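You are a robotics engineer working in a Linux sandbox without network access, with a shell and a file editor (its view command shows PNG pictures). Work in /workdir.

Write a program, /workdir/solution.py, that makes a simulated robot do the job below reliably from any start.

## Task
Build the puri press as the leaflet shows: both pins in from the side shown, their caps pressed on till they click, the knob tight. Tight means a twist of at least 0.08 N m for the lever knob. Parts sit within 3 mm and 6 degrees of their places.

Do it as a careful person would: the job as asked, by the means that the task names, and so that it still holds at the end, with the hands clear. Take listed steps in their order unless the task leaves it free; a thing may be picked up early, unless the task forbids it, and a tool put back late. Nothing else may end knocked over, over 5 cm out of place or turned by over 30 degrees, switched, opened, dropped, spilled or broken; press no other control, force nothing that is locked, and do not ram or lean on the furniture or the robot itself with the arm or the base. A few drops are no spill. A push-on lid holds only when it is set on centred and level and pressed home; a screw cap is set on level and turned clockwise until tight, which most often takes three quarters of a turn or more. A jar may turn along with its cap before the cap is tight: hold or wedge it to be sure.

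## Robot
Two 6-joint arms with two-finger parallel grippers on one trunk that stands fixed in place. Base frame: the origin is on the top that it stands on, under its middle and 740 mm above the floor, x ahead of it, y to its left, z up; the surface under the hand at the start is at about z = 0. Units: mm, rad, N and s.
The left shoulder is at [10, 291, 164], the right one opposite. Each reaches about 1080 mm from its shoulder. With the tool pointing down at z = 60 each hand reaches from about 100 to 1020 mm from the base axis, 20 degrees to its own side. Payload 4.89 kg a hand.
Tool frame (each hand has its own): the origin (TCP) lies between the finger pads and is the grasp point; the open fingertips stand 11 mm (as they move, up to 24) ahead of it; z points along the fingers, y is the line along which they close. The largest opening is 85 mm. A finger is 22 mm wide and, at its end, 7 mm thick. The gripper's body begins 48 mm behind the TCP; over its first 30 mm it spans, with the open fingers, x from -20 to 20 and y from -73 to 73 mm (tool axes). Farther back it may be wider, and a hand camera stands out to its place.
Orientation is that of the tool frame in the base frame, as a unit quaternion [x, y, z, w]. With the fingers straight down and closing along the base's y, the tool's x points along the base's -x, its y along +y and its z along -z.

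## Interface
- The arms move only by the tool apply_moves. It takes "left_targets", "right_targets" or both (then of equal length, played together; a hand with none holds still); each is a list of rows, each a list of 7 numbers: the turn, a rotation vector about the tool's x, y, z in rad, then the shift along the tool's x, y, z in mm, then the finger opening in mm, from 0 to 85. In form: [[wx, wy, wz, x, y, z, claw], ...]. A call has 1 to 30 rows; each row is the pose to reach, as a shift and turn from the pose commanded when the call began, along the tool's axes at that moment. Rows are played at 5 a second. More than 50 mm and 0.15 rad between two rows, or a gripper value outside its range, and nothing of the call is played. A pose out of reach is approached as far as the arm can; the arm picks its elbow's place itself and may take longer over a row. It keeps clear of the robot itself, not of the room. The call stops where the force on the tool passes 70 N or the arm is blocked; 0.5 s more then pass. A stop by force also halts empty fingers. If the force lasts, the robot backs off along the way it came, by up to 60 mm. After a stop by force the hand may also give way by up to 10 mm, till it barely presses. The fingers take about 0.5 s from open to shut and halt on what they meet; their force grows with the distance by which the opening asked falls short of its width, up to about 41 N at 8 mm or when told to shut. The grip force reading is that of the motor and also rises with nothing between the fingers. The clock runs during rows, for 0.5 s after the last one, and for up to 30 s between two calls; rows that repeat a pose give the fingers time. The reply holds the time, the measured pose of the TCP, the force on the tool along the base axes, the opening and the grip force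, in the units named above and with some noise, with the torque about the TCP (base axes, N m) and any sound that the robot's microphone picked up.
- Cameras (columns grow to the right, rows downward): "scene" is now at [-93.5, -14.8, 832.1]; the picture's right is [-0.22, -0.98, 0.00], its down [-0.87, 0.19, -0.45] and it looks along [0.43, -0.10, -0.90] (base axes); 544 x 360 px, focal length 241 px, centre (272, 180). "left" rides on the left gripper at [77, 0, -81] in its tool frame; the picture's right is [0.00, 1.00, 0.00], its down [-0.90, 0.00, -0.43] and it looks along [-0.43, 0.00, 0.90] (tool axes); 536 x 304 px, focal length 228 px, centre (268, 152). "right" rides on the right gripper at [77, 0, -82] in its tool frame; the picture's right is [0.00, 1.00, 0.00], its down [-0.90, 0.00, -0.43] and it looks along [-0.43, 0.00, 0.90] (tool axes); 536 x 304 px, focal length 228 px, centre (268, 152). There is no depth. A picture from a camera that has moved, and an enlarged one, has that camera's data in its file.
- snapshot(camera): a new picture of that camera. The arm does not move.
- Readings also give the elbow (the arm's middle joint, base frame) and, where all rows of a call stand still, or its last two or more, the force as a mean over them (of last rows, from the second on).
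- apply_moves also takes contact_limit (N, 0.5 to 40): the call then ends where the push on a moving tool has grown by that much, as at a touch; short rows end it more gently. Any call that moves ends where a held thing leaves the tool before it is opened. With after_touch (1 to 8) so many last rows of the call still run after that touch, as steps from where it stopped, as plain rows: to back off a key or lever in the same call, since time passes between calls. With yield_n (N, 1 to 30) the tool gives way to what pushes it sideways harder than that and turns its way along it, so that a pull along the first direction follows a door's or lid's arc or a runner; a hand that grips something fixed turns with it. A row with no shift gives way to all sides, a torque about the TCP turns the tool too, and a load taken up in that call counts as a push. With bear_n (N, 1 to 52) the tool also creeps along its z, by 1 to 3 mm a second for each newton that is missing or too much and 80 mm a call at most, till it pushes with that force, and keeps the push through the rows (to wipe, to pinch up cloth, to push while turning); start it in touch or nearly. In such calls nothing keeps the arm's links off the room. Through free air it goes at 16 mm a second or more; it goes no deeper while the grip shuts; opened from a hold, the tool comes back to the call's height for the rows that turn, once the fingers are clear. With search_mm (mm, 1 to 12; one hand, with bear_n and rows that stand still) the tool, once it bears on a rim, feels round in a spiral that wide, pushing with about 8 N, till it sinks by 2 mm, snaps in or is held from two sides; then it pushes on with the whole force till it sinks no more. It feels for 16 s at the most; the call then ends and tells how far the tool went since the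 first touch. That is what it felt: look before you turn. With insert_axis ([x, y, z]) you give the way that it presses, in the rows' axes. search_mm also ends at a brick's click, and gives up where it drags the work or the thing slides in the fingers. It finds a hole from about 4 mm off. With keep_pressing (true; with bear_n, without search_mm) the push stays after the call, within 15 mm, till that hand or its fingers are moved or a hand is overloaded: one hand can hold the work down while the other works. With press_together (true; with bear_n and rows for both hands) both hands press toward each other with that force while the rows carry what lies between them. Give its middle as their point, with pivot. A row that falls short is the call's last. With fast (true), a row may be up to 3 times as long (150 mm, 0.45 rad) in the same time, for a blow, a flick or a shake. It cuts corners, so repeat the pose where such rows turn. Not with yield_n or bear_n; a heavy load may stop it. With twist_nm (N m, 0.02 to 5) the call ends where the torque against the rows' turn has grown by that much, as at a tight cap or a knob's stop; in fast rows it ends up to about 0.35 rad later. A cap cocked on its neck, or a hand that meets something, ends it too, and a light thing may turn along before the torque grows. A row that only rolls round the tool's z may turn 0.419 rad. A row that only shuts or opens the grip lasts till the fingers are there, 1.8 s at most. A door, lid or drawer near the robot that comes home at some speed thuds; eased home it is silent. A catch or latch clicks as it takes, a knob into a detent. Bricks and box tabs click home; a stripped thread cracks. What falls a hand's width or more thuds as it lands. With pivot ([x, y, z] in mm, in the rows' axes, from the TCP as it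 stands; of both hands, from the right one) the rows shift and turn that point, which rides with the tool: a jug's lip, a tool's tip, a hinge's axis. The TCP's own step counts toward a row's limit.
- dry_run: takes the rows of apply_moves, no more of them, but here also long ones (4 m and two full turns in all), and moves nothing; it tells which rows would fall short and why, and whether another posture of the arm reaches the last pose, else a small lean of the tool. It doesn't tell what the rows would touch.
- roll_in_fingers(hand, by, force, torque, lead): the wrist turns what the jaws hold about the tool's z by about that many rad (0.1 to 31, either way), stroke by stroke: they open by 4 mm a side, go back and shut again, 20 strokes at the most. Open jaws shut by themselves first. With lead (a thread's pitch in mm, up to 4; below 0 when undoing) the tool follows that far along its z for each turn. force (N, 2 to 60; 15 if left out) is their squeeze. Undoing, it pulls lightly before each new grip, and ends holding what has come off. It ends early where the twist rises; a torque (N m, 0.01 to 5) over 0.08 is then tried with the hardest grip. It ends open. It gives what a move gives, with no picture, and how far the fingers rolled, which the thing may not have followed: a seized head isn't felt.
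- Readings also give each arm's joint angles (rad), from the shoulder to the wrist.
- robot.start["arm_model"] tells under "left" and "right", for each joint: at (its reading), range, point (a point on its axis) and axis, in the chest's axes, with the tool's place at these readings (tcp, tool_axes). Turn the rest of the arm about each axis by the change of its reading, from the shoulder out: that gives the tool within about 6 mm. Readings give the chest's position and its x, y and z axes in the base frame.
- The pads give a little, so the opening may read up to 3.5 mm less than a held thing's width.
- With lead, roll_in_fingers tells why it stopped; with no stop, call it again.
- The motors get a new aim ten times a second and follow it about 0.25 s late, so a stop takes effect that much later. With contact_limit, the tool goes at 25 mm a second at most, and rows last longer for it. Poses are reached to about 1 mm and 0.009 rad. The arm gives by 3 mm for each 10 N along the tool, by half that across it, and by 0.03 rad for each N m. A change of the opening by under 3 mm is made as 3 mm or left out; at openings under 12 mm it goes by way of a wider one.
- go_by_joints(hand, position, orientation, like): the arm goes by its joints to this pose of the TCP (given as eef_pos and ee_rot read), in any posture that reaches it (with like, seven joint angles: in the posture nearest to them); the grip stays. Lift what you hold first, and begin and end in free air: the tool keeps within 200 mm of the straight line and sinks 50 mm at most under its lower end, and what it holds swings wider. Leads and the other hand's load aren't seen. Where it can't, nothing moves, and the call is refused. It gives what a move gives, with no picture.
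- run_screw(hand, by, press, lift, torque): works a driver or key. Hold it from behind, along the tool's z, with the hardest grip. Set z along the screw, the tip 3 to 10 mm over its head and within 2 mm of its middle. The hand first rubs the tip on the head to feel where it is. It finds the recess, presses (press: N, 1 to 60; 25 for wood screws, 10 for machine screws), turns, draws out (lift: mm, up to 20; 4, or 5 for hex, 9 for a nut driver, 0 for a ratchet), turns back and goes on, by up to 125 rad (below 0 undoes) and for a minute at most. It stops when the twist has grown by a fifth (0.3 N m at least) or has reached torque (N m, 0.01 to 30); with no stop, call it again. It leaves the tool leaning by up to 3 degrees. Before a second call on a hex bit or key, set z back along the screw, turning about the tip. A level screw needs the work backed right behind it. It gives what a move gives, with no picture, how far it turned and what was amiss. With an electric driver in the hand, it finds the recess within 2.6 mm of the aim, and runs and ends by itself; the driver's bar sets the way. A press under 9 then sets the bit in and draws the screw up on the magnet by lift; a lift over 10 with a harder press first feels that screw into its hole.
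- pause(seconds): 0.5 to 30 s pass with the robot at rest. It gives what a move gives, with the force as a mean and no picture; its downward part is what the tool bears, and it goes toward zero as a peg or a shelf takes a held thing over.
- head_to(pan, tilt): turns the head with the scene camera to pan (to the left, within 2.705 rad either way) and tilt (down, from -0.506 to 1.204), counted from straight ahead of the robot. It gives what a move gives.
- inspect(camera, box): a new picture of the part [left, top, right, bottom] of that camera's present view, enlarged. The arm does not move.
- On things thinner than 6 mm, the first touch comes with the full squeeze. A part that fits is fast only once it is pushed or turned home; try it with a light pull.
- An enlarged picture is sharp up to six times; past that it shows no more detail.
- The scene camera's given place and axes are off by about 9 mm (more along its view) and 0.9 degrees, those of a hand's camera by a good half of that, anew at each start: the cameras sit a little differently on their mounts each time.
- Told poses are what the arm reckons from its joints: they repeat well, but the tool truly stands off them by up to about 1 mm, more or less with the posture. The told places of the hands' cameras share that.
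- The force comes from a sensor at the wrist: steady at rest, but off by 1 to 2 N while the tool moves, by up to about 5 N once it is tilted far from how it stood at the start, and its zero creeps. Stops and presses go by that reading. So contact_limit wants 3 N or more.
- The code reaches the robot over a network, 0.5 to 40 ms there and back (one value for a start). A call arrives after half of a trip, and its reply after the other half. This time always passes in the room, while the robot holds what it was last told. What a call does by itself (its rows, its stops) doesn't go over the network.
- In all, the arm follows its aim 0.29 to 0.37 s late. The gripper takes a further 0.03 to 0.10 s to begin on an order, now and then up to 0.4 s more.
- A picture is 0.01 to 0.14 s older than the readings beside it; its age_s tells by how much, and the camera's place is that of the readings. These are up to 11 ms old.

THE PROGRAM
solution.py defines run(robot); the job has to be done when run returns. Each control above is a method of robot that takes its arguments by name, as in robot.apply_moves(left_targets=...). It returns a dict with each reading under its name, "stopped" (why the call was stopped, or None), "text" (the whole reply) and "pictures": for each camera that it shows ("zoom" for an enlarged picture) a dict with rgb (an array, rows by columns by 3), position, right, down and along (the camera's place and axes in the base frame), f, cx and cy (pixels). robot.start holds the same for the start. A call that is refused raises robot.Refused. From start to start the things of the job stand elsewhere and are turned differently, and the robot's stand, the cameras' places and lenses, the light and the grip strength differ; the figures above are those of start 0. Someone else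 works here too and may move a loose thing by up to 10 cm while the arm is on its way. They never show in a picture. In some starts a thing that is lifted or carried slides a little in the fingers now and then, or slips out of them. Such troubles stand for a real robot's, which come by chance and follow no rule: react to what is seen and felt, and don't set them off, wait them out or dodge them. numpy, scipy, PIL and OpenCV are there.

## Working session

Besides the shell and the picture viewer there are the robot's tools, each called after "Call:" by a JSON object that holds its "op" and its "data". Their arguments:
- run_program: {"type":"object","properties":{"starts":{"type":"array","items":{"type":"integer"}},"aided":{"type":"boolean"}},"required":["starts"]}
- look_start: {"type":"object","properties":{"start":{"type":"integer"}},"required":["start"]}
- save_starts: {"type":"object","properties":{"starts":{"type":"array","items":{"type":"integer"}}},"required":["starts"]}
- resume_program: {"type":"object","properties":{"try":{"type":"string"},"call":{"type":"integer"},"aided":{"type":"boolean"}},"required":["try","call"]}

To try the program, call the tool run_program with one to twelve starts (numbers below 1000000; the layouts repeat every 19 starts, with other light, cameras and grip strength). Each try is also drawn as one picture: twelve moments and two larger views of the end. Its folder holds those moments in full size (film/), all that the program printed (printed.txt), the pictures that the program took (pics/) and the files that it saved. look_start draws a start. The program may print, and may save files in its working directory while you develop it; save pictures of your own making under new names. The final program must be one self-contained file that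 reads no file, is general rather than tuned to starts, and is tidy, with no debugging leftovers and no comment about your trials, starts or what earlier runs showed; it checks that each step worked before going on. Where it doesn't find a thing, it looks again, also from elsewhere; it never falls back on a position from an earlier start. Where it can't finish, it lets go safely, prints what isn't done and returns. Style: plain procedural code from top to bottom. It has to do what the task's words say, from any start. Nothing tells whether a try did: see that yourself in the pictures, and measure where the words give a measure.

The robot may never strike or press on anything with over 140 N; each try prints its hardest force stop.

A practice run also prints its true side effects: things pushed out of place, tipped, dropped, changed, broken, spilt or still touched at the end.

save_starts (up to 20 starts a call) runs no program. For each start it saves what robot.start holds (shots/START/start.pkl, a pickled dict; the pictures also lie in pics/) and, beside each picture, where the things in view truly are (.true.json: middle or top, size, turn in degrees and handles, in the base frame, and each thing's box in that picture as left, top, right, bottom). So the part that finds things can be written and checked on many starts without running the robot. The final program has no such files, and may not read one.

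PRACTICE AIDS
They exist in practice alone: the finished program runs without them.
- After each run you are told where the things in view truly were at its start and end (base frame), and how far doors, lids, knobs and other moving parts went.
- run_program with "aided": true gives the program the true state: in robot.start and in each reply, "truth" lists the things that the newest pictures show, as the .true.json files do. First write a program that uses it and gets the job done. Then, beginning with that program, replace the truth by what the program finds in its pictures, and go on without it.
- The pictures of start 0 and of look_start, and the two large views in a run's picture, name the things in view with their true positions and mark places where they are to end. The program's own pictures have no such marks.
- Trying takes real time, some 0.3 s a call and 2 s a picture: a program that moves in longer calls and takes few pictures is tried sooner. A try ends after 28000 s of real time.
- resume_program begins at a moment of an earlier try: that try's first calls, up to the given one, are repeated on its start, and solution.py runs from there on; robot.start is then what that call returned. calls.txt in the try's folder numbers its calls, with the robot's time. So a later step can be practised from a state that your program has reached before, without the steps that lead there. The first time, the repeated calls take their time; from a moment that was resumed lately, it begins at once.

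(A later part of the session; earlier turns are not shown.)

```bash
cd /workdir; ls; wc -l src/*.py; cat build.sh; cat src/a_geo.py
```

```text
build.sh
dev
pics
runs
shots
solution.py
src
start0
  263 src/a_geo.py
  282 src/b_fit.py
  187 src/c_move.py
  173 src/d_find.py
  525 src/e_job.py
   95 src/z_dev.py
 1525 total
#!/bin/bash
cd /workdir
if [ "$1" = final ]; then cat src/[a-e]_*.py > solution.py; else cat src/[a-e]_*.py src/z_dev.py > solution.py; fi
python -c "import solution" && python -m pyflakes solution.py 2>/dev/null; rm -rf __pycache__; wc -l solution.py
"""Builds the puri press: plate, far pin and cap, lever, near pin and cap, knob.

Every part is found by fitting its outline to the pictures of the hand cameras. One hand
carries a part while the other hand's camera watches it being lined up with the base.
Lengths are in mm, angles in rad; a pose is a 4 x 4 matrix in the robot's base frame.
"""
from functools import lru_cache, partial

import cv2
import numpy as np
from numpy.linalg import inv, norm
from scipy.spatial.transform import Rotation

EX, EY, EZ = np.eye(3)
DOWN = np.diag([-1.0, 1.0, -1.0])       # tool pointing down, its camera toward the robot
SIDE = {"left": 1, "right": -1}
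OTHER = {"left": "right", "right": "left"}
BOARD = 12.0                            # height of the board's top
PLATE_TOP = 36.0                        # and of the plate's top on the base
WORK_PLACE = (230, 420)                 # how far from the base parts are searched for
LUG = 21.4                              # from the middle of a hinge to a lug's outer face

link = {}       # the robot and its latest reading
lens = {}       # camera: its picture size, focal length and told place
mount = {}      # camera: how far it truly sits off its told place
claw = {}       # hand: the opening asked for
held = {}       # name: the hand that carries it, its grip, and its pose in the tool frame
where = {}      # name: pose of each thing that has been found
built = []      # names of the parts that are on the base
fast = []       # names of the caps that have clicked, and of the knob once it is tight
snags = []      # tool poses at which a grip has failed


# ---------------------------------------------------------------- poses

def unit(v):
    return np.asarray(v, float) / (norm(v, axis=-1, keepdims=True) + 1e-12)


def turn(w):
    return Rotation.from_rotvec(w).as_matrix()


def rotvec(R):
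    return Rotation.from_matrix(R).as_rotvec()


def frame(p=(0, 0, 0), R=np.eye(3)):
    T = np.eye(4)
    T[:3, :3], T[:3, 3] = R, p
    return T


def at(T, points):
    return np.asarray(points, float) @ T[:3, :3].T + T[:3, 3]


def moved(T, shift):
    return frame(shift) @ T


def swing(a, b):
    """The smallest turn that takes direction a to direction b."""
    axis = np.cross(a, b)
    return (unit(axis) if norm(axis) > 1e-9 else EX) * np.arctan2(norm(axis), a @ b)


# ---------------------------------------------------------------- shapes
# A shape is a list of rods, boxes and drawn rings with rounded edges. Each lists points on
# its edges as (point, tangent, normal of one face, normal of the other face).

def circle(z, radius, count):
    angle = (np.arange(count) + 0.5) * 2 * np.pi / count
    out = np.stack([np.cos(angle), np.sin(angle), 0 * angle], 1)
    return z * EZ + radius * out, np.cross(EZ, out), out


def solid(T, soft, edges, **size):
    edges = np.array(edges) @ T[:3, :3].T
    edges[:, 0] += T[:3, 3]
    return dict(size, T=T, back=inv(T), soft=soft, edges=edges)


def rod(a, b, radius, radius_b=None, soft=0.5):
    a, b = np.array(a, float), np.array(b, float)
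    half = norm(b - a) / 2 - soft
    ra, rb = radius - soft, (radius_b or radius) - soft
    taper, edges = (rb - ra) / (2 * half), []
    for end, r in ((-1, ra), (1, rb)):
        points, tangents, out = circle(end * half, r, int(24 + 1.2 * r))
        edges += list(np.stack([points, tangents, 0 * out + end * EZ, unit(out - taper * EZ)], 1))
    T = frame((a + b) / 2, turn(swing(EZ, unit(b - a))))
    return solid(T, soft, edges, half=half, radius=(ra + rb) / 2, taper=taper)


def box(low, high, soft=0.6, T=np.eye(4)):
    low, high = np.minimum(low, high) + soft, np.maximum(low, high) - soft
    half, edges = (high - low) / 2, []
    for i in range(3):
        along, one, two = np.roll(np.eye(3), -i, 0)
        count = int(min(3 + half[i] / 3, 30))
        for t in (np.arange(count) + 0.5) * 2 / count - 1:
            edges += [[half * (t * along + p * one + q * two), along, p * one, q * two]
                      for p in (-1, 1) for q in (-1, 1)]
    return solid(T @ frame((low + high) / 2), soft, edges, corner=half)


def ring(centre, normal, radius, seam=False):
    points, tangents, out = circle(0, radius, 32)
    face = out if seam else 0 * out + EZ
    edges = np.stack([points, tangents, face, face], 1)
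    return solid(frame(centre, turn(swing(EZ, normal))), 0, edges)


def eye(x, z, half_width):
    return [rod([x, -half_width, z], [x, half_width, z], 10),
            ring([x, half_width, z], EY, 5.5), ring([x, -half_width, z], -EY, 5.5)]


def lugs(x, z):
    return [part for s in (-1, 1) for part in (
        rod([x, s * 12.6, z], [x, s * LUG, z], 11), box([x - 10.5, s * 12.6, 18], [x + 10.5, s * LUG, z - 5.8]),
        ring([x, s * LUG, z], s * EY, 5.5), ring([x, s * 12.6, z], -s * EY, 5.5))]


# Each part goes onto the base along its own -z.
SHAPES = {
    "base": [rod([0, 0, 10.3], [0, 0, 20], 75), *lugs(93.2, 31), *lugs(-93.2, 54.2),
             box([71, -LUG, 10.3], [104, LUG, 19.6]), box([-71, -LUG, 10.3], [-104, LUG, 19.6])],
    "plate": [rod([0, 0, 0], [0, 0, 5], 75), box([-58, -8.7, 1], [61.6, 8.7, 25.7]),
              box([58.9, -11.4, 5], [89, 11.4, 17.8]), *eye(93.2, 11, 11.6)],
    "lever": [box([4, -8, -7.6], [205, 8, 7.6]), rod([205.4, 0, -7.9], [205.4, 0, 7.9], 11.9),
              rod([205.4, 0, 0], [205.4, 0, 19.9], 3.9, soft=0.9), *eye(0, 0, 11.6)],
    "pin": [rod([0, 0, 0], [0, 0, 16], 8, soft=1), rod([0, 0, 2], [0, 0, -51.6], 3.9, soft=0),
            rod([0, 0, -51.6], [0, 0, -54.3], 3.9, 2.2, soft=0)],
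    "cap": [rod([0, 0, 0], [0, 0, 16], 8.9, soft=1), ring([0, 0, 0], -EZ, 4.6), ring([0, 0, 10.2], EZ, 8.9, seam=True)],
    "knob": [rod([0, 0, 0], [0, 0, 16], 10), rod([0, 0, 15.3], [0, 0, 32], 16, soft=4.5),
             ring([0, 0, 0], -EZ, 4.4)],
    "leaflet": [box([0, -210, 0], [3, 210, 303], T=frame(R=turn(0.506 * EY)))],
}
MIDDLE = {"base": (0, 0, 20), "plate": (0, 0, 8), "lever": (103, 0, 0), "pin": (0, 0, -15),
          "cap": (0, 0, 8), "knob": (0, 0, 19), "leaflet": (0, 0, 0)}
SPREAD = {"base": 112, "plate": 105, "lever": 116, "pin": 40, "cap": 13, "knob": 22, "leaflet": 230}
ROUND = ("pin", "cap", "knob")
# The ways a thing can lie: its turn, and the height of its middle over what it lies on.
RESTS = {
    "base": [(0 * EX, 20)], "plate": [(0 * EX, 8)], "leaflet": [(0 * EX, -BOARD)],
    "lever": [(0 * EX, 13), (1.571 * EX, 12), (-1.571 * EX, 12), (3.142 * EX, 14)],
    "pin": [(1.571 * EY, 10)],
    "cap": [(1.571 * EY, 13), (0 * EX, 8), (3.142 * EX, 8)],
    "knob": [(0 * EX, 19), (1.571 * EY, 16), (1.28 * EY, 15), (3.142 * EX, 13)],
}
# The colour of a thing, as weights of log red, green and blue that set it off from wood.
GREY, GOLD, RED, WHITE = (-1, 0, 1), (0, 0.7, -0.7), (0.7, -0.7, 0), (-0.2, 0.2, 0.4)
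TINT = {"base": GREY, "plate": GREY, "lever": GREY, "pin": GOLD, "cap": RED, "knob": RED, "leaflet": WHITE}


def kind(name):
    return name.split()[-1]


def middle(name, pose=None):
    return at(where[name] if pose is None else pose, MIDDLE[kind(name)])


def fingertip(opening):
    """How far the fingertips stand ahead of the TCP."""
    return 24 - 13 * ((opening - 10) / 75) ** 2


@lru_cache(maxsize=None)
def gripper(opening):
    """The hand with its camera and wrist, in the tool frame."""
    tip, y, knuckle = fingertip(opening), opening / 2, 56 + opening / 9
    parts = [box([-20, -38, -80], [20, 38, -49]), box([-32, -42, -100], [32, 42, -76]),
             rod([0, 0, -90], [0, 0, -280], 44), box([40, -24, -120], [94, 24, -84]),
             box([-75, -24, -150], [0, 24, -105])]
    for s in (-1, 1):
        hinge, root = np.array([0, s * (y + 6), tip - 40]), np.array([0, s * 14, -60])
        bar = frame(hinge, turn(swing(-EZ, unit(root - hinge))))
        parts += [box([-11, s * y, tip - 38], [11, s * (y + 7), tip]),
                  box([-8, s * (y + 5), tip - 45], [8, s * (y + 15), tip - 5]),
                  box([-19, -s * 4, 4], [19, s * 14, -norm(root - hinge)], T=bar),
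                  rod([0, s * (y + 16), tip - 42], [0, s * (y + 28), tip - 58], 9),
                  rod([0, s * (y + 28), tip - 58], [0, s * knuckle, -70], 9)]
    return parts


def dots(shape):
    return np.concatenate([part["edges"][:, 0] for part in shape])


def gap(shape, points):
    """Distance of each point from the shape."""
    least = np.full(len(points), 1e3)
    for part in shape:
        p = at(part["back"], points)
        if "corner" in part:
            q = abs(p) - part["corner"]
        elif "radius" in part:
            q = np.c_[abs(p[:, 2]) - part["half"], norm(p[:, :2], axis=1) - part["radius"]]
        else:
            continue
        least = np.minimum(least, norm(np.maximum(q, 0), axis=1) + np.minimum(q.max(1), 0) - part["soft"])
    return least


def apart(one, pose, other, other_pose):
    """The least distance between two shapes."""
    T = inv(pose) @ other_pose
    return min(gap(one, at(T, dots(other))).min(), gap(other, at(inv(T), dots(one))).min())


def covered(shape, points, viewpoint):
    """Which of the points the shape hides from the viewpoint."""
    hit = np.zeros(len(points), bool)
    for part in shape:
        p, grow = at(part["back"], points), 0.7 * part["soft"] - 0.3
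        d = at(part["back"], viewpoint) - p + 1e-9
        if "corner" in part:
            mid, reach = -p / d, (part["corner"] + grow) / abs(d)
        elif "radius" in part:
            flat = (d[:, :2] ** 2).sum(1)
            t = -(p[:, :2] * d[:, :2]).sum(1) / flat
            radius = part["radius"] - abs(part["taper"]) * part["half"] + grow
            inside = radius ** 2 - ((p + t[:, None] * d)[:, :2] ** 2).sum(1)
            mid = np.c_[t, -p[:, 2] / d[:, 2]]
            reach = np.c_[np.sqrt(np.maximum(inside, 0) / flat), (part["half"] + grow) / abs(d[:, 2])]
        else:
            continue
        hit |= np.maximum((mid - reach).max(1), 0) < np.minimum((mid + reach).min(1), 0.9)
    return hit


def outline(shape, viewpoint):
    """The edges that show from the viewpoint: points, tangents, outward normals, and
    whether each is on the silhouette."""
    found = []
    for part in shape:
        points, tangents, one, two = part["edges"].transpose(1, 0, 2)
        sight = unit(viewpoint - points)
        face_one, face_two = (one * sight).sum(1), (two * sight).sum(1)
        out = unit(np.cross(tangents, sight))
        out *= np.where(((one + two) * out).sum(1) < 0, -1, 1)[:, None]
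        rim = face_one * face_two < 0
        keep = rim | ((face_one > 0) & (part["soft"] < 1.1))
        points = points + part["soft"] * np.where(rim[:, None], out, unit(one + two))
        found.append([x[keep] for x in (points, tangents, out, rim)])
        if "radius" in part:
            p, R = at(part["back"], viewpoint), part["T"][:3, :3]
            cos = (part["radius"] + part["soft"] + part["taper"] * p[2]) / (norm(p[:2]) + 1e-9)
            count, toward = int(3 + part["half"] * 0.7), unit(p * [1, 1, 0])
            z = ((np.arange(count) + 0.5) * 2 / count - 1)[:, None] * part["half"]
            for s in (-1, 1) if abs(cos) < 0.98 else ():
                side = cos * toward + s * np.sqrt(1 - cos ** 2) * np.cross(EZ, toward)
                out, along = unit(side - part["taper"] * EZ), EZ + part["taper"] * side
                points = at(part["T"], part["radius"] * side + z * along + part["soft"] * out)
                found.append([points, 0 * z + R @ unit(along), 0 * z + R @ out, np.ones(count, bool)])
    found = [np.concatenate(x) for x in zip(*found)]
    shows = ~covered(shape, found[0], viewpoint)
    return [x[shows] for x in found]
```

```bash
cd /workdir; cat src/b_fit.py
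```

```text
# ---------------------------------------------------------------- fitting shapes to pictures

SEEN, SURE = 0.42, 0.6          # shares of an outline that have to show in the pictures
LOOSE = [8, 8, 8, 10, 10, 20]   # play of a loose part, in mm and hundredths of a rad


def nudge(x):
    """The small pose for a shift in mm and a turn in hundredths of a rad."""
    return frame(x[:3], turn(x[3:] / 100))


def told(picture):
    axes = np.stack([picture["right"], picture["down"], picture["along"]], 1)
    return frame(picture["position"], Rotation.from_matrix(axes).as_matrix())


def make_view(camera, picture, hands):
    smooth = cv2.GaussianBlur(picture["rgb"].astype(np.float32), (0, 0), 0.6)
    return dict(camera=camera, told=told(picture), f=picture["f"], centre=np.array([picture["cx"], picture["cy"]]),
                rgb=smooth, logs=np.log(smooth + 12), hands=hands, off=np.zeros(6), maps={})


def eye_of(view):
    return view["told"] @ nudge(mount[view["camera"]] + view["off"])


def pixels(view, points):
    q = at(inv(eye_of(view)), points)
    return q[..., :2] / np.maximum(q[..., 2:], 1e-3) * view["f"] + view["centre"]


def pixels_per_mm(view, point):
    return view["f"] / norm(point - eye_of(view)[:3, 3])


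def unhidden(view, name, points):
    """Which points lie in the picture with no hand or other thing in front of them."""
    uv, viewpoint = pixels(view, points), eye_of(view)[:3, 3]
    free = ((uv > 3) & (uv < np.array(view["rgb"].shape[1::-1]) - 3)).all(1)
    for shape, T in view["hands"] + [(SHAPES[kind(n)], T) for n, T in where.items() if n != name]:
        free[free] = ~covered(shape, at(inv(T), points[free]), at(inv(T), viewpoint))
    return free


def traced(view, name, pose):
    """The thing's outline at this pose: points, their pixels and outward directions in the
    picture, and whether each is on the silhouette."""
    points, tangents, out, rim = outline(SHAPES[kind(name)], at(inv(pose), eye_of(view)[:3, 3]))
    uv, ahead, beyond = (pixels(view, at(pose, points + 0.1 * d)) for d in (0, tangents, out))
    across = unit(ahead - uv)[:, ::-1] * [-1, 1]
    return points, uv, across * np.where(((beyond - uv) * across).sum(1) < 0, -1, 1)[:, None], rim


def sample(image, uv):
    uv = (uv - 0.5).astype(np.float32)
    return cv2.remap(image, uv[..., 0], uv[..., 1], cv2.INTER_CUBIC, borderMode=cv2.BORDER_REPLICATE)


def marks(view, name, pose, span):
    """The picture's edges within span mm of the thing's outline, or None if it hardly shows."""
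    points, uv, across, rim = traced(view, name, pose)
    free = unhidden(view, name, at(pose, points))
    if free.sum() < 12:
        return None
    points, uv, across, rim = points[free], uv[free], across[free], rim[free]
    scale = pixels_per_mm(view, middle(name, pose))
    span = np.clip(span * scale, 1.2, 40)
    steps = np.arange(-2 * int(span) - 4, 2 * int(span) + 5) * 0.5
    line, along = uv[:, None] + steps[:, None] * across[:, None], across[:, None, ::-1] * [-1, 1]
    profile = sum(sample(view["rgb"], line + t * along) for t in (-1.5, 0, 1.5)) / 3
    steps, slope = steps[1:-1], norm(profile[:, 2:] - profile[:, :-2], axis=2)
    peak = (slope >= np.roll(slope, 1, 1)) & (slope >= np.roll(slope, -1, 1)) & (abs(steps) <= span)
    merit = peak * slope / (slope + 15) * np.exp(-0.5 * (steps / span) ** 2)
    row, best = np.arange(len(uv)), np.clip(merit.argmax(1), 1, len(steps) - 2)
    a, b, c = (slope[row, best + k] for k in (-1, 0, 1))
    off = steps[best] + np.clip(0.25 * (a - c) / np.minimum(a - 2 * b + c, -1e-6), -0.25, 0.25)
    weight = (merit[row, best] > 0.2) * np.where(rim, 1, 0.5)
    sharp = peak[row, best] * np.clip(b / 12 - 0.2, 0, 1) * np.exp(-0.5 * (off / max(0.6, 0.35 * scale)) ** 2)
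    sides = sample(view["logs"], uv[:, None] + np.array([-1, 1])[:, None] * across[:, None] * max(2, 1.2 * scale))
    tinted = np.clip((sides[:, 0] - sides[:, 1]) @ TINT[kind(name)] / 0.2, -1, 1)
    return dict(points=points, uv=uv + off[:, None] * across, across=across, weight=weight, noise=max(0.4, 0.12 * scale),
                sharp=sharp, tinted=tinted[rim], share=free.mean())


def match(views, name, pose):
    """How much the pictures speak for the pose, and what share of its outline they bear out."""
    seen = [m for m in (marks(view, name, pose, 0.8) for view in views) if m]
    if not seen:
        return -np.inf, 0.0
    sharp, tinted = (np.concatenate([m[key] for m in seen]) for key in ("sharp", "tinted"))
    shown = 2 * max(m["share"] for m in seen)
    if kind(name) in ROUND:
        sharp = sharp * np.clip(2.5 * tinted.sum() / max(len(tinted), 1), 0, 1) * min(1, 0.1 + shown)
    return (sharp - 0.35).sum(), sharp.mean() * min(1, 0.4 + shown)


def fit(views, guesses, spans, calibrate=False):
    """Moves the things, and the cameras a little, till the outlines lie on the pictures' edges.
    guesses: name -> (pose, axes, how far it may shift along and turn about these axes)."""
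    names, cameras = list(guesses), sorted({view["camera"] for view in views}) if calibrate else []
    x = np.array([np.zeros(6)] * len(names) + [view["off"] for view in views] + [mount[c] for c in cameras])
    play = np.array([guesses[n][2] for n in names] + [[0.6] * 3 + [0.1] * 3] * len(views)
                    + [[6] * 3 + [1] * 3] * len(cameras), float).ravel()
    poses = {n: guesses[n][0] for n in names}
    for span in spans:
        slopes, errors, weights = [np.zeros((0, x.size))], [[]], [[]]
        for v, view in enumerate(views):
            C = eye_of(view)
            for i, name in enumerate(names):
                m = marks(view, name, poses[name], span)
                if m:
                    points, axes = at(poses[name], m["points"]), guesses[name][1]
                    q = at(inv(C), points)
                    pull = np.c_[m["across"], -(m["across"] * q[:, :2]).sum(1) / q[:, 2]] * view["f"] / q[:, 2:]
                    push, lever = pull @ C[:3, :3].T, points - middle(name, poses[name])
                    J = np.zeros((len(q), *x.shape))
                    J[:, i] = np.c_[push @ axes, np.cross(lever, push) @ axes / 100]
                    J[:, len(names) + v] = -np.c_[pull, np.cross(q, pull) / 100]
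                    if calibrate:
                        J[:, len(names) + len(views) + cameras.index(view["camera"])] = J[:, len(names) + v]
                    slopes.append(J.reshape(len(q), -1) / m["noise"])
                    errors.append(((m["uv"] - pixels(view, points)) * m["across"]).sum(1) / m["noise"])
                    weights.append(m["weight"] / 4)
        J, error, weight, step = np.vstack(slopes), np.concatenate(errors), np.concatenate(weights), np.zeros(x.size)
        for tolerance in np.array([5, 5, 2, 1, 1, 1]) * max(1, 3 * span):
            w = weight / (1 + ((error - J @ step) / tolerance) ** 2)
            step = np.linalg.solve(J.T @ (J * w[:, None]) + np.diag(play ** -2), J.T @ (w * error) - x.ravel() / play ** 2)
        x = x + step.reshape(x.shape)
        for name, change in zip(names, x):
            pose, axes, _ = guesses[name]
            about = frame(middle(name, pose), axes)
            poses[name] = about @ nudge(change) @ inv(about) @ pose
        for view, off in zip(views, x[len(names):]):
            view["off"] = off
        mount.update(zip(cameras, x[len(names) + len(views):]))
    return poses


def edge_maps(view, what, shrink):
    """For creases and for silhouettes, and for 16 directions: how like such an edge each spot
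    of the shrunken picture is."""
    if (what, shrink) not in view["maps"]:
        rgb, logs = (cv2.resize(view[key], None, fx=shrink, fy=shrink, interpolation=cv2.INTER_AREA) for key in ("rgb", "logs"))
        (dx, dy), (tx, ty) = (np.gradient(image, axis=(1, 0)) for image in (rgb, logs @ np.float32(TINT[what])))
        xx, xy, yy = (dx * dx).sum(2), (dx * dy).sum(2), (dy * dy).sum(2)
        maps, part = np.zeros((2, 16, *xx.shape), np.int8), 0.5 if TINT[what] == GREY else 0.75
        for k in range(16):
            cos, sin = float(np.cos(k * np.pi / 8)), float(np.sin(k * np.pi / 8))
            across = np.maximum(cos * cos * xx + 2 * cos * sin * xy + sin * sin * yy, 0)
            slope = np.maximum(np.sqrt(across) - np.sqrt(np.maximum(xx + yy - across, 0)), 0)
            edge, tint = slope / (slope + 10), np.clip(-(cos * tx + sin * ty) / 0.1, -1, 1)
            for rim, raw in enumerate((0.5 * edge, (1 - part) * edge + part * tint)):
                wide = cv2.GaussianBlur(cv2.dilate(raw, np.ones((3, 3))), (0, 0), 0.8)
                maps[rim, k, 1:-1, 1:-1] = 120 * wide[1:-1, 1:-1]
        view["maps"][what, shrink] = maps
    return view["maps"][what, shrink]


def sweep(view, name, turns, places, slack):
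    """A score for each turn of the thing and each place of its middle, blurred by slack mm."""
    centre, C, mid = places.mean(0), eye_of(view), MIDDLE[kind(name)]
    shrink = min(1, 2 ** (round(2 * np.log2(1.5 / (slack * pixels_per_mm(view, centre)))) / 2))
    maps, ahead, scores = edge_maps(view, kind(name), shrink), at(inv(C), places).astype(np.float32), []
    rows, columns = maps.shape[2:]
    for R in turns:
        pose = frame(centre - R @ mid, R)
        points, _, across, rim = traced(view, name, pose)
        some = np.flatnonzero(unhidden(view, name, at(pose, points)) | (np.ptp(places, axis=0).max() > 40))
        if len(some) < 12:
            scores.append(np.zeros(len(places)))
            continue
        some = some[np.linspace(0, len(some) - 1, 90 if len(places) > 999 else 300).astype(int)]
        way = np.rint(np.arctan2(across[some, 1], across[some, 0]) * 8 / np.pi).astype(int) % 16
        q = ((points[some] - mid) @ R.T @ C[:3, :3]).astype(np.float32)
        zoom = np.float32(view["f"] * shrink) / np.maximum(ahead[:, 2:] + q[:, 2], 1)
        u, v = (np.clip((ahead[:, k, None] + q[:, k]) * zoom + np.float32(view["centre"][k] * shrink),
                        0, size - 1).astype(np.int32) for k, size in enumerate((columns, rows)))
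        scores.append(maps.take(((rim[some] * 16 + way) * rows + v) * columns + u).mean(1))
    return np.array(scores)


def peaks(views, name, turns, places, slack, count):
    """The likeliest (score, pose) from a sweep, each at another place."""
    scores, found = sum(sweep(view, name, turns, places, slack) for view in views), []
    for _ in range(count):
        t, p = np.unravel_index(scores.argmax(), scores.shape)
        found.append((scores[t, p], frame(places[p] - turns[t] @ MIDDLE[kind(name)], turns[t])))
        scores[:, norm(places - places[p], axis=1) < 4 * slack] = -np.inf
    return found


def lattice(reach, step):
    return np.stack(np.meshgrid(*(np.arange(-(r // step), r // step + 1) * step for r in reach)), -1).reshape(-1, len(reach))


def close_in(views, name, pose, axes, play, reach, arc):
    """Closes in on a pose that is right to within reach mm and arc rad: first by ever finer
    sweeps, along and about those of the axes that have play, then by fitting."""
    views, slack = [dict(view) for view in views], max(reach / 5, 0.9)
    while reach > 1.5:
        step = max(slack / SPREAD[kind(name)], arc / 10)
        places = middle(name, pose) + lattice(reach * (play[:3] > 2), slack) @ axes.T
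        turns = turn(lattice([arc], step) * axes[:, play[3:].argmax()]) @ pose[:3, :3]
        pose = peaks(views, name, turns, places, slack, 1)[0][1]
        reach, arc, slack = 1.3 * slack, min(1.3 * step, arc), slack / 2
    pose = fit(views, {name: (pose, axes, play)}, [2, 1.4, 1, 0.7])[name]
    return (*match(views, name, pose), pose)


def home_in(views, name, pose, axes, play, reach):
    """The match and the exact pose of a thing that is within reach mm of this pose. The outline
    of a cap is much the same at any turn, so for a cap several turns are tried."""
    play, about = np.array(play), frame(middle(name, pose))
    hinge = axes[:, play[3:].argmax()]
    if kind(name) == "cap" and reach and abs(hinge @ pose[:3, 2]) < 0.8:
        return best(close_in(views, name, about @ frame(R=turn(angle * hinge)) @ inv(about) @ pose, axes, play, reach, 0)
                    for angle in np.linspace(-1.4, 1.4, 9))
    return close_in(views, name, pose, axes, play, reach, 2 * reach / SPREAD[kind(name)])


def best(results):
    return max(results, key=lambda result: result[0], default=(-np.inf, 0.0, None))


def clashes(name, pose):
    """Whether the thing at this pose would be inside another one that looks like it."""
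    solids = [part for part in SHAPES[kind(name)] if "corner" in part or "radius" in part]
    cores = at(pose, [part["T"][:3, 3] for part in solids])
    depths = np.array([-gap([part], part["T"][None, :3, 3])[0] for part in solids])
    return any((gap(SHAPES[kind(other)], at(inv(T), cores)) < 0.6 * depths - 1.5).any()
               for other, T in where.items() if other != name and TINT[kind(other)] == TINT[kind(name)])


def rough(views, name, centre, reach, floors, count):
    """Likely poses of a thing that lies within reach (x, y) of centre, on one of the floors."""
    what = kind(name)
    slack = np.clip(SPREAD[what] / 20, 2, 8)
    grid = lattice(reach, 1.3 * slack) + centre[:2]
    grid = np.vstack([np.c_[grid, np.full(len(grid), floor + 10.0)] for floor in floors])
    if what in ROUND:
        coloured = np.zeros(len(grid), bool)
        for view in views:
            colour = view["logs"] @ TINT[what]
            colour = cv2.dilate(colour, np.ones((9, 9))) - np.median(colour)
            shows = unhidden(view, name, grid + 10 * EZ) & unhidden(view, name, grid)
            u, v = pixels(view, grid[shows]).astype(int).T
            coloured[shows] |= colour[v, u] > 0.12
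        grid = grid[coloured]
        for other in where:
            if other != name and TINT[kind(other)] == TINT[what] and abs(middle(other)[2] - floors[0]) < 35:
                level = grid * [1, 1, 0] + middle(other) * EZ
                grid = grid[gap(SHAPES[kind(other)], at(inv(where[other]), level)) > 6]
    found = []
    for lie, height in RESTS[what] if len(grid) else []:
        steps = 1 if what in ROUND and not lie[1] else 2 * int(max(1.6 * SPREAD[what] / slack, 10))
        yaws = np.linspace(-0.3, 0.3, 15) if what == "leaflet" else np.arange(steps) * 2 * np.pi / steps
        likely = peaks(views, name, turn(np.outer(yaws, EZ)) @ turn(lie), grid + (height - 10) * EZ, slack, count + 8)
        found += [(score, pose) for score, pose in likely if score > 0 and not clashes(name, pose)][:count]
    found.sort(key=lambda item: -item[0])
    return [pose for score, pose in found if score > 0.7 * found[0][0]], slack


def either_way(name, pose):
    """The pose, and the same turned end for end."""
    about = frame(MIDDLE[kind(name)])
    flipped = pose @ about @ frame(R=turn(np.pi * (EX if kind(name) in ROUND else EZ))) @ inv(about)
    return [pose] if name == "leaflet" else [pose, flipped]


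def spot(views, name, centre, reach, floors=(BOARD,), count=1):
    """The match and the pose of a thing that lies near centre."""
    play, results = [8, 8, 8, 1, 1, 10] if name in ("base", "leaflet") else LOOSE, []
    for floor in floors:
        guesses, slack = rough(views, name, centre, reach, [floor], count)
        results += [home_in(views, name, pose, np.eye(3), play, 3 + 1.5 * slack)
                    for guess in guesses for pose in either_way(name, guess)]
        results = [result for result in results if not clashes(name, result[2])]
        if best(results)[1] > SURE:
            break
    return best(results)
```

```bash
cd /workdir; cat src/c_move.py
```

```text
# ---------------------------------------------------------------- moving

class Setback(Exception):
    """A step didn't go as it should."""


def tool(hand):
    reading = link["reading"]
    return frame(reading[hand + "_eef_pos"], Rotation.from_quat(reading[hand + "_ee_rot"]).as_matrix())


def opening(hand):
    return link["reading"][hand + "_opening"]


def force(hand):
    return np.array(link["reading"][hand + "_contact_force"])


def hand_shape(hand):
    return gripper(round(opening(hand))), tool(hand)


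def loads(hand):
    return [name for name, load in held.items() if load["hand"] == hand]


def take_note(reply):
    """Keeps the reading after a move and follows what is carried. Tells why the move stopped."""
    link["reading"] = reply
    link["heard"] += str(reply.get("heard", ""))
    for name, load in list(held.items()):
        where[name] = tool(load["hand"]) @ load["pose"]
        if opening(load["hand"]) < 3 or "left the tool" in (reply["stopped"] or ""):
            del held[name]
            if not started(name):
                del where[name]
            raise Setback(f"the {name} slipped out of the fingers")
    return reply["stopped"]


def easy_yaw(hand, T):
    """The yaw of the tool at which the wrist is in the middle of its range."""
    reach = at(T, -142 * EZ) - link["robot"].start["arm_model"][hand]["point"][0]
    return np.arctan2(reach[1], reach[0]) + SIDE[hand] * np.arcsin(min(133 / norm(reach[:2]), 1))


def unfold(hand, T):
    """A tool pose as place, lean and yaw, with the yaw inside the wrist's range."""
    lean, easy = swing(-EZ, T[:3, 2]), easy_yaw(hand, T)
    yaw = rotvec(turn(-lean) @ T[:3, :3] @ DOWN)[2]
    return np.r_[T[:3, 3], lean, easy + (yaw - easy + np.pi) % (2 * np.pi) - np.pi]


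def steps(hand, goals, stride=45.0, twist=0.135):
    """Poses that lead the tool from where it is through the goals."""
    poses, here = [], unfold(hand, tool(hand))
    for goal in goals:
        way = unfold(hand, goal) - here
        count = int(max(norm(way[:3]) / stride, (norm(way[3:6]) + abs(way[6])) / twist)) + 1
        poses += [frame(v[:3], turn(v[3:6]) @ turn(v[6] * EZ) @ DOWN)
                  for v in np.linspace(here, here + way, count + 1)[1:]]
        here = here + way
    return poses


def rows(hand, start, poses):
    return [[*rotvec(T[:3, :3]).tolist(), *T[:3, 3].tolist(), float(claw[hand])] for T in inv(start) @ np.array(poses)]


def play(plans, **options):
    """Takes the hands through their poses. Tells why that stopped early, if it did."""
    starts = {hand: tool(hand) for hand in plans}
    for first in range(0, max(map(len, plans.values())), 22):
        targets = {}
        for hand, poses in plans.items():
            part = poses[first:first + 22]
            targets[hand + "_targets"], starts[hand] = rows(hand, starts[hand], part), part[-1]
        stopped = take_note(link["robot"].apply_moves(**targets, **options))
        if stopped:
            return stopped
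    return None


def move(hand, *goals, stride=45.0, **options):
    stopped = play({hand: steps(hand, goals, stride) + [goals[-1]]}, **options)
    if stopped or norm((tool(hand) - goals[-1])[:3, 3]) > 6:
        raise Setback(f"the {hand} hand didn't get where it was sent")


def settle(hand, goal):
    """Corrects till the tool reads the goal closely."""
    for _ in range(2):
        if norm((tool(hand) - goal)[:3, 3]) > 0.5 or norm((tool(hand) - goal)[:3, :3]) > 0.012:
            move(hand, goal, stride=5, contact_limit=8)


def feel(hand, goal, limit, stride=2.0):
    """Moves toward the goal till the push has grown by limit N. Tells how far it stayed short."""
    start = tool(hand)
    play({hand: steps(hand, [goal], stride)}, contact_limit=limit)
    return (goal - tool(hand))[:3, 3] @ unit((goal - start)[:3, 3])


def shift(hand, by, stride=15.0):
    play({hand: steps(hand, [moved(tool(hand), by)], stride)})


def set_fingers(hand, width):
    if claw[hand] != width:
        claw[hand] = width
        play({hand: [tool(hand)] * 3})


def reaches(hand, goals):
    for stride, twist in ((45, 0.135), (70, 0.25), (120, 0.4), (500, 1.0)):
        poses = steps(hand, goals, stride, twist)
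        if len(poses) <= 30:
            break
    try:
        reply = link["robot"].dry_run(**{hand + "_targets": rows(hand, tool(hand), poses)})
    except link["robot"].Refused:
        return False
    return not any("fall short" in key for key in reply)


def attainable(hand, poses):
    """Whether the arm can take the tool through these poses, wherever it is now."""
    return reaches(hand, [hub(hand, tool(hand)), hub(hand, poses[0]), *poses])


def room(shape, T, skip=()):
    """The least distance of the shape at this pose from the things that lie about."""
    least = 60.0
    for name, pose in where.items():
        if name not in skip:
            if name == "leaflet" or gap(shape, at(inv(T), [middle(name)]))[0] < SPREAD[kind(name)] + least:
                least = min(least, apart(shape, T, SHAPES[kind(name)], pose))
    return least


def clearance(hand, T):
    """The least distance of the hand and its load from the board, the things and the other hand."""
    bodies = [(hand_shape(hand)[0], T)]
    bodies += [(SHAPES[kind(name)], T @ held[name]["pose"]) for name in loads(hand)]
    others = [hand_shape(OTHER[hand])] if norm((T - tool(OTHER[hand]))[:3, 3]) < 450 else []
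    return min(min([room(shape, pose, loads(hand)), at(pose, dots(shape))[:, 2].min() - BOARD]
                   + [apart(shape, pose, *other) for other in others]) for shape, pose in bodies)


def hub(hand, T, height=200):
    """A place in front of the robot where the hand can turn freely."""
    return frame([320, 190 * SIDE[hand], height], T[:3, :3])


def route(hand, goal):
    """Waypoints to the goal that keep clear of everything, or None."""
    start = tool(hand)
    ends = [(T[:3, 3], clearance(hand, T)) for T in (start, goal)]
    choices = [[]]
    for height in (120, 180, 260, 360):
        up, over = (moved(T, max(height - T[2, 3], 0) * EZ) for T in (start, goal))
        turning = [hub(hand, start, height), hub(hand, goal, height)]
        choices += [[up], [over], [up, over], turning, [up, *turning, over]]
    for via in choices:
        if all(clearance(hand, T) > min([25] + [free - 1.5 + 0.1 * norm(T[:3, 3] - end) for end, free in ends])
               for T in steps(hand, via + [goal], 30, 0.2)) and reaches(hand, via + [goal]):
            return via + [goal]
    return None


def travel(hand, goal):
    """Goes to the goal by a clear way. A hand that is hemmed in first feels its way up."""
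    for _ in range(3):
        way = route(hand, goal) if norm(tool(hand) - goal) > 3 else []
        if way is not None:
            return way and move(hand, *way)
        feel(hand, moved(tool(hand), 35 * EZ), 6, 5)
    raise Setback(f"the {hand} hand has no clear way")


def go_home(*hands):
    for hand in hands:
        if not loads(hand):
            travel(hand, frame([480, 560 * SIDE[hand], 300], DOWN))
```

```bash
cd /workdir; cat src/d_find.py
```

```text
# ---------------------------------------------------------------- looking and finding

def camera_at(camera, T=None):
    """Where a hand's camera is when its tool has this pose."""
    if camera in SIDE:
        return (tool(camera) if T is None else T) @ lens[camera]["place"] @ nudge(mount[camera])
    return lens[camera]["place"] @ nudge(mount[camera])


def look(camera, point, radius):
    """A picture enlarged to show about that radius round the point."""
    centre, f, q = lens[camera]["centre"], lens[camera]["f"], at(inv(camera_at(camera)), point)
    half = centre / np.clip(centre[1] * norm(q) / (f * radius), 1, 6)
    aim = np.clip(q[:2] / max(q[2], 1) * f + centre, half, 2 * centre - half)
    reply = link["robot"].inspect(camera=camera, box=np.r_[aim - half, aim + half].tolist())
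    return make_view(camera, reply["pictures"]["zoom"], [hand_shape(hand) for hand in SIDE])


def lookout(hand, point, bearing, slant, distance, *names):
    """Brings the hand's camera to look at the point from about that distance, along that
    bearing and that slant from straight down, with little of the named things hidden."""
    set_fingers(hand, 85)
    targets = {name: at(where[name], dots(SHAPES[kind(name)])) for name in names if name in where}
    targets = {name: p[np.argsort(norm(p - point, axis=1))[:200:5]] for name, p in targets.items()} or {"": point[None]}
    screens = {n: (SHAPES[kind(n)], T) for n, T in where.items() if norm(middle(n) - point) < SPREAD[kind(n)] + 120}
    screens["hand"] = hand_shape(OTHER[hand])
    place, options = lens[hand]["place"], []
    for veer in np.arange(-8, 9) * 0.35:
        for steeper, off, farther in ((0, -0.1, 0), (0, 0.3, 0), (0, 0.3, 70), (0.3, -0.1, 0), (-0.2, -0.25, 70)):
            R = turn((bearing + veer) * EZ) @ turn((0.445 + off + steeper - slant) * EY) @ DOWN
            ray = R @ place[:3, :3] @ [0, np.sin(off), np.cos(off)]
            viewpoint = point - (distance + farther) * ray
            hidden = sum(np.any([covered(shape, at(inv(T), points), at(inv(T), viewpoint))
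                                 for other, (shape, T) in screens.items() if other != name], 0).mean()
                         for name, points in targets.items())
            cost = abs(veer) + abs(steeper) + 0.5 * abs(off) + farther / 400 + 2 * hidden
            options.append((cost, frame(viewpoint - R @ place[:3, 3], R)))
    for _, T in sorted(options, key=lambda option: option[0]):
        if norm(tool(hand) - T) < 5:
            return
        if T[2, 3] > 100 and clearance(hand, T) > 30 and attainable(hand, [T]):
            way = route(hand, T)
            if way:
                return move(hand, *way)
    raise Setback(f"the {hand} camera has nowhere to look from")


def place_base(pose):
    """Takes the base, with all that is built on it, to be at this pose."""
    change = pose @ inv(where["base"])
    for name in ["base"] + built:
        where[name] = change @ where[name]


def find(views, name, centre, reach, count=1):
    """The pose of a thing that has to be in the pictures."""
    _, share, pose = spot(views, name, centre, reach, count=count)
    if share < 0.7 * SEEN:
        raise Setback(f"the {name} isn't to be seen")
    return pose


def calibrate(attempt):
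    """Finds the base and the leaflet, and works out from several views of the base how the
    cameras sit on their mounts."""
    where.clear()
    mount.update({camera: np.zeros(6) for camera in mount})
    go_home(*SIDE)
    take_note(link["robot"].head_to(pan=0.15 * np.sin(2.0 * attempt), tilt=1.1))
    picture = link["robot"].snapshot(camera="scene")["pictures"]["scene"]
    lens["scene"]["place"] = told(picture)
    wide = make_view("scene", picture, [hand_shape(hand) for hand in SIDE])
    views = [look("scene", np.array([350, 0, 20]), 280)]
    point = middle("base", find(views, "base", np.array([330, 0, 20]), (220, 330), 2 + attempt))
    where["leaflet"] = find([wide], "leaflet", point + 190 * EX, (150, 280), 2)
    for hand, side in SIDE.items():
        for bearing, slant, distance, radius in ((0, 0.3, 250, 130), (-1.57, 0.8, 230, 100), (1.57, 0.35, 220, 100)):
            lookout(hand, point, side * bearing + 0.2 * attempt, slant, distance)
            views.append(look(hand, point, radius))
        go_home(hand)
    alone = [find([view], "base", point, (45, 45)) for view in views]
    guess = frame([*np.mean(alone, 0)[:2, 3], BOARD], turn(rotvec(alone[1][:3, :3]) * EZ))
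    for view, pose in zip(views, alone):
        off = inv(view["told"]) @ guess @ inv(pose) @ eye_of(view)
        view["off"] = np.r_[off[:3, 3], 100 * rotvec(off[:3, :3])]
    play = [10, 10, 1, 0.1, 0.1, 5]
    where.update(fit(views, {"base": (guess, np.eye(3), play)}, [1.5, 1, 1, 0.6, 0.6, 0.5], calibrate=True))
    if min(match([view], "base", where["base"])[1] for view in views) < SEEN:
        raise Setback("the views of the base don't agree")
    where["leaflet"] = find([wide], "leaflet", middle("leaflet"), (50, 50), 2)


def overview(veer):
    """Wide pictures of the work place from the empty hands and from the head."""
    centre, views = middle("base"), []
    go_home(*SIDE)
    for hand, side in SIDE.items():
        if not loads(hand):
            lookout(hand, centre + 170 * side * EY, -side * veer, 0.1 + 0.4 * min(veer, 1), 400)
            views.append(look(hand, centre + 170 * side * EY, 400))
            go_home(hand)
    return views + [look("scene", centre + 40 * EX, 260)]


def take_stock(veer):
    """Finds where the base and the loose parts roughly lie, the big ones first."""
    views = overview(veer)
    if home_in(views, "base", where["base"], np.eye(3), [2, 2, 1, 0.2, 0.2, 2], 0)[1] < SEEN:
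        known = dict(where)
        where.clear()
        _, share, pose = spot(views, "base", middle("base", known["base"]), (130, 130), count=2)
        where.update(known)
        if share > SEEN:
            place_base(frame([*pose[:2, 3], BOARD], turn(rotvec(pose[:3, :3]) * EZ)))
    for name in sorted(STEPS, key=lambda name: -SPREAD[kind(name)]):
        if name not in built and name not in held:
            results = [home_in(views, name, where[name], np.eye(3), [2, 2, 2, 3, 3, 3], 0)] if name in where else []
            results = [result for result in results if not clashes(name, result[2])]
            if best(results)[1] < SEEN + 0.1:
                floors = (BOARD, 0) if kind(name) in ROUND else (BOARD,)
                results.append(spot(views, name, middle("base") + 40 * EX, WORK_PLACE, floors, count=2))
            if best(results)[1] > 0.7 * SEEN:
                where[name] = best(results)[2]


def identify(views, name, point, reach):
    """Whether the pictures show the thing where it should be, or else within reach of the point."""
    results = []
    if name in where:
        floors = [middle(name)[2] - RESTS[kind(name)][0][1]] if middle(name)[2] > 40 else []
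        results += [home_in(views, name, where[name], np.eye(3), LOOSE, near) for near in (0, 6)]
    else:
        floors = [PLATE_TOP] if norm((point - middle("base"))[:2]) < 120 else []
    if best(results)[1] < SURE + 0.1:
        results.append(spot(views, name, point, (reach, reach), [BOARD, 0] + floors))
    if best(results)[2] is not None:
        results += [home_in(views, name, pose, np.eye(3), LOOSE, 0) for pose in either_way(name, best(results)[2])]
    _, share, pose = best(result for result in results if result[1] and not clashes(name, result[2]))
    if share < (SURE if kind(name) == "cap" else SEEN):
        return False
    where[name] = pose
    return True


def nearer_hand(point):
    return "left" if point[1] > middle("base")[1] else "right"


def study(name, point):
    """Looks closely for the thing from two sides. Gives the pictures if it is there."""
    hand, radius, views = nearer_hand(point), SPREAD[kind(name)] + 20, []
    go_home(OTHER[hand])
    for bearing in (SIDE[hand] * 1.3, -SIDE[hand] * 0.8):
        lookout(hand, point, bearing, 0.55, 200 + radius / 2, name)
        views.append(look(hand, point, radius))
    return views if identify(views, name, point, 25) else None


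def locate(name):
    """Finds a loose part exactly, and searches for it if it isn't where it was."""
    views = name in where and study(name, middle(name))
    for veer in (0.0, 1.0, 2.2):
        if not views:
            where.pop(name, None)
            floors = (BOARD, 0, PLATE_TOP)
            guesses, _ = rough(overview(veer), name, middle("base") + 40 * EX, WORK_PLACE, floors, 2)
            for guess in guesses[:3]:
                views = views or study(name, middle(name, guess))
    if not views:
        raise Setback(f"the {name} isn't to be found")
    return views
```

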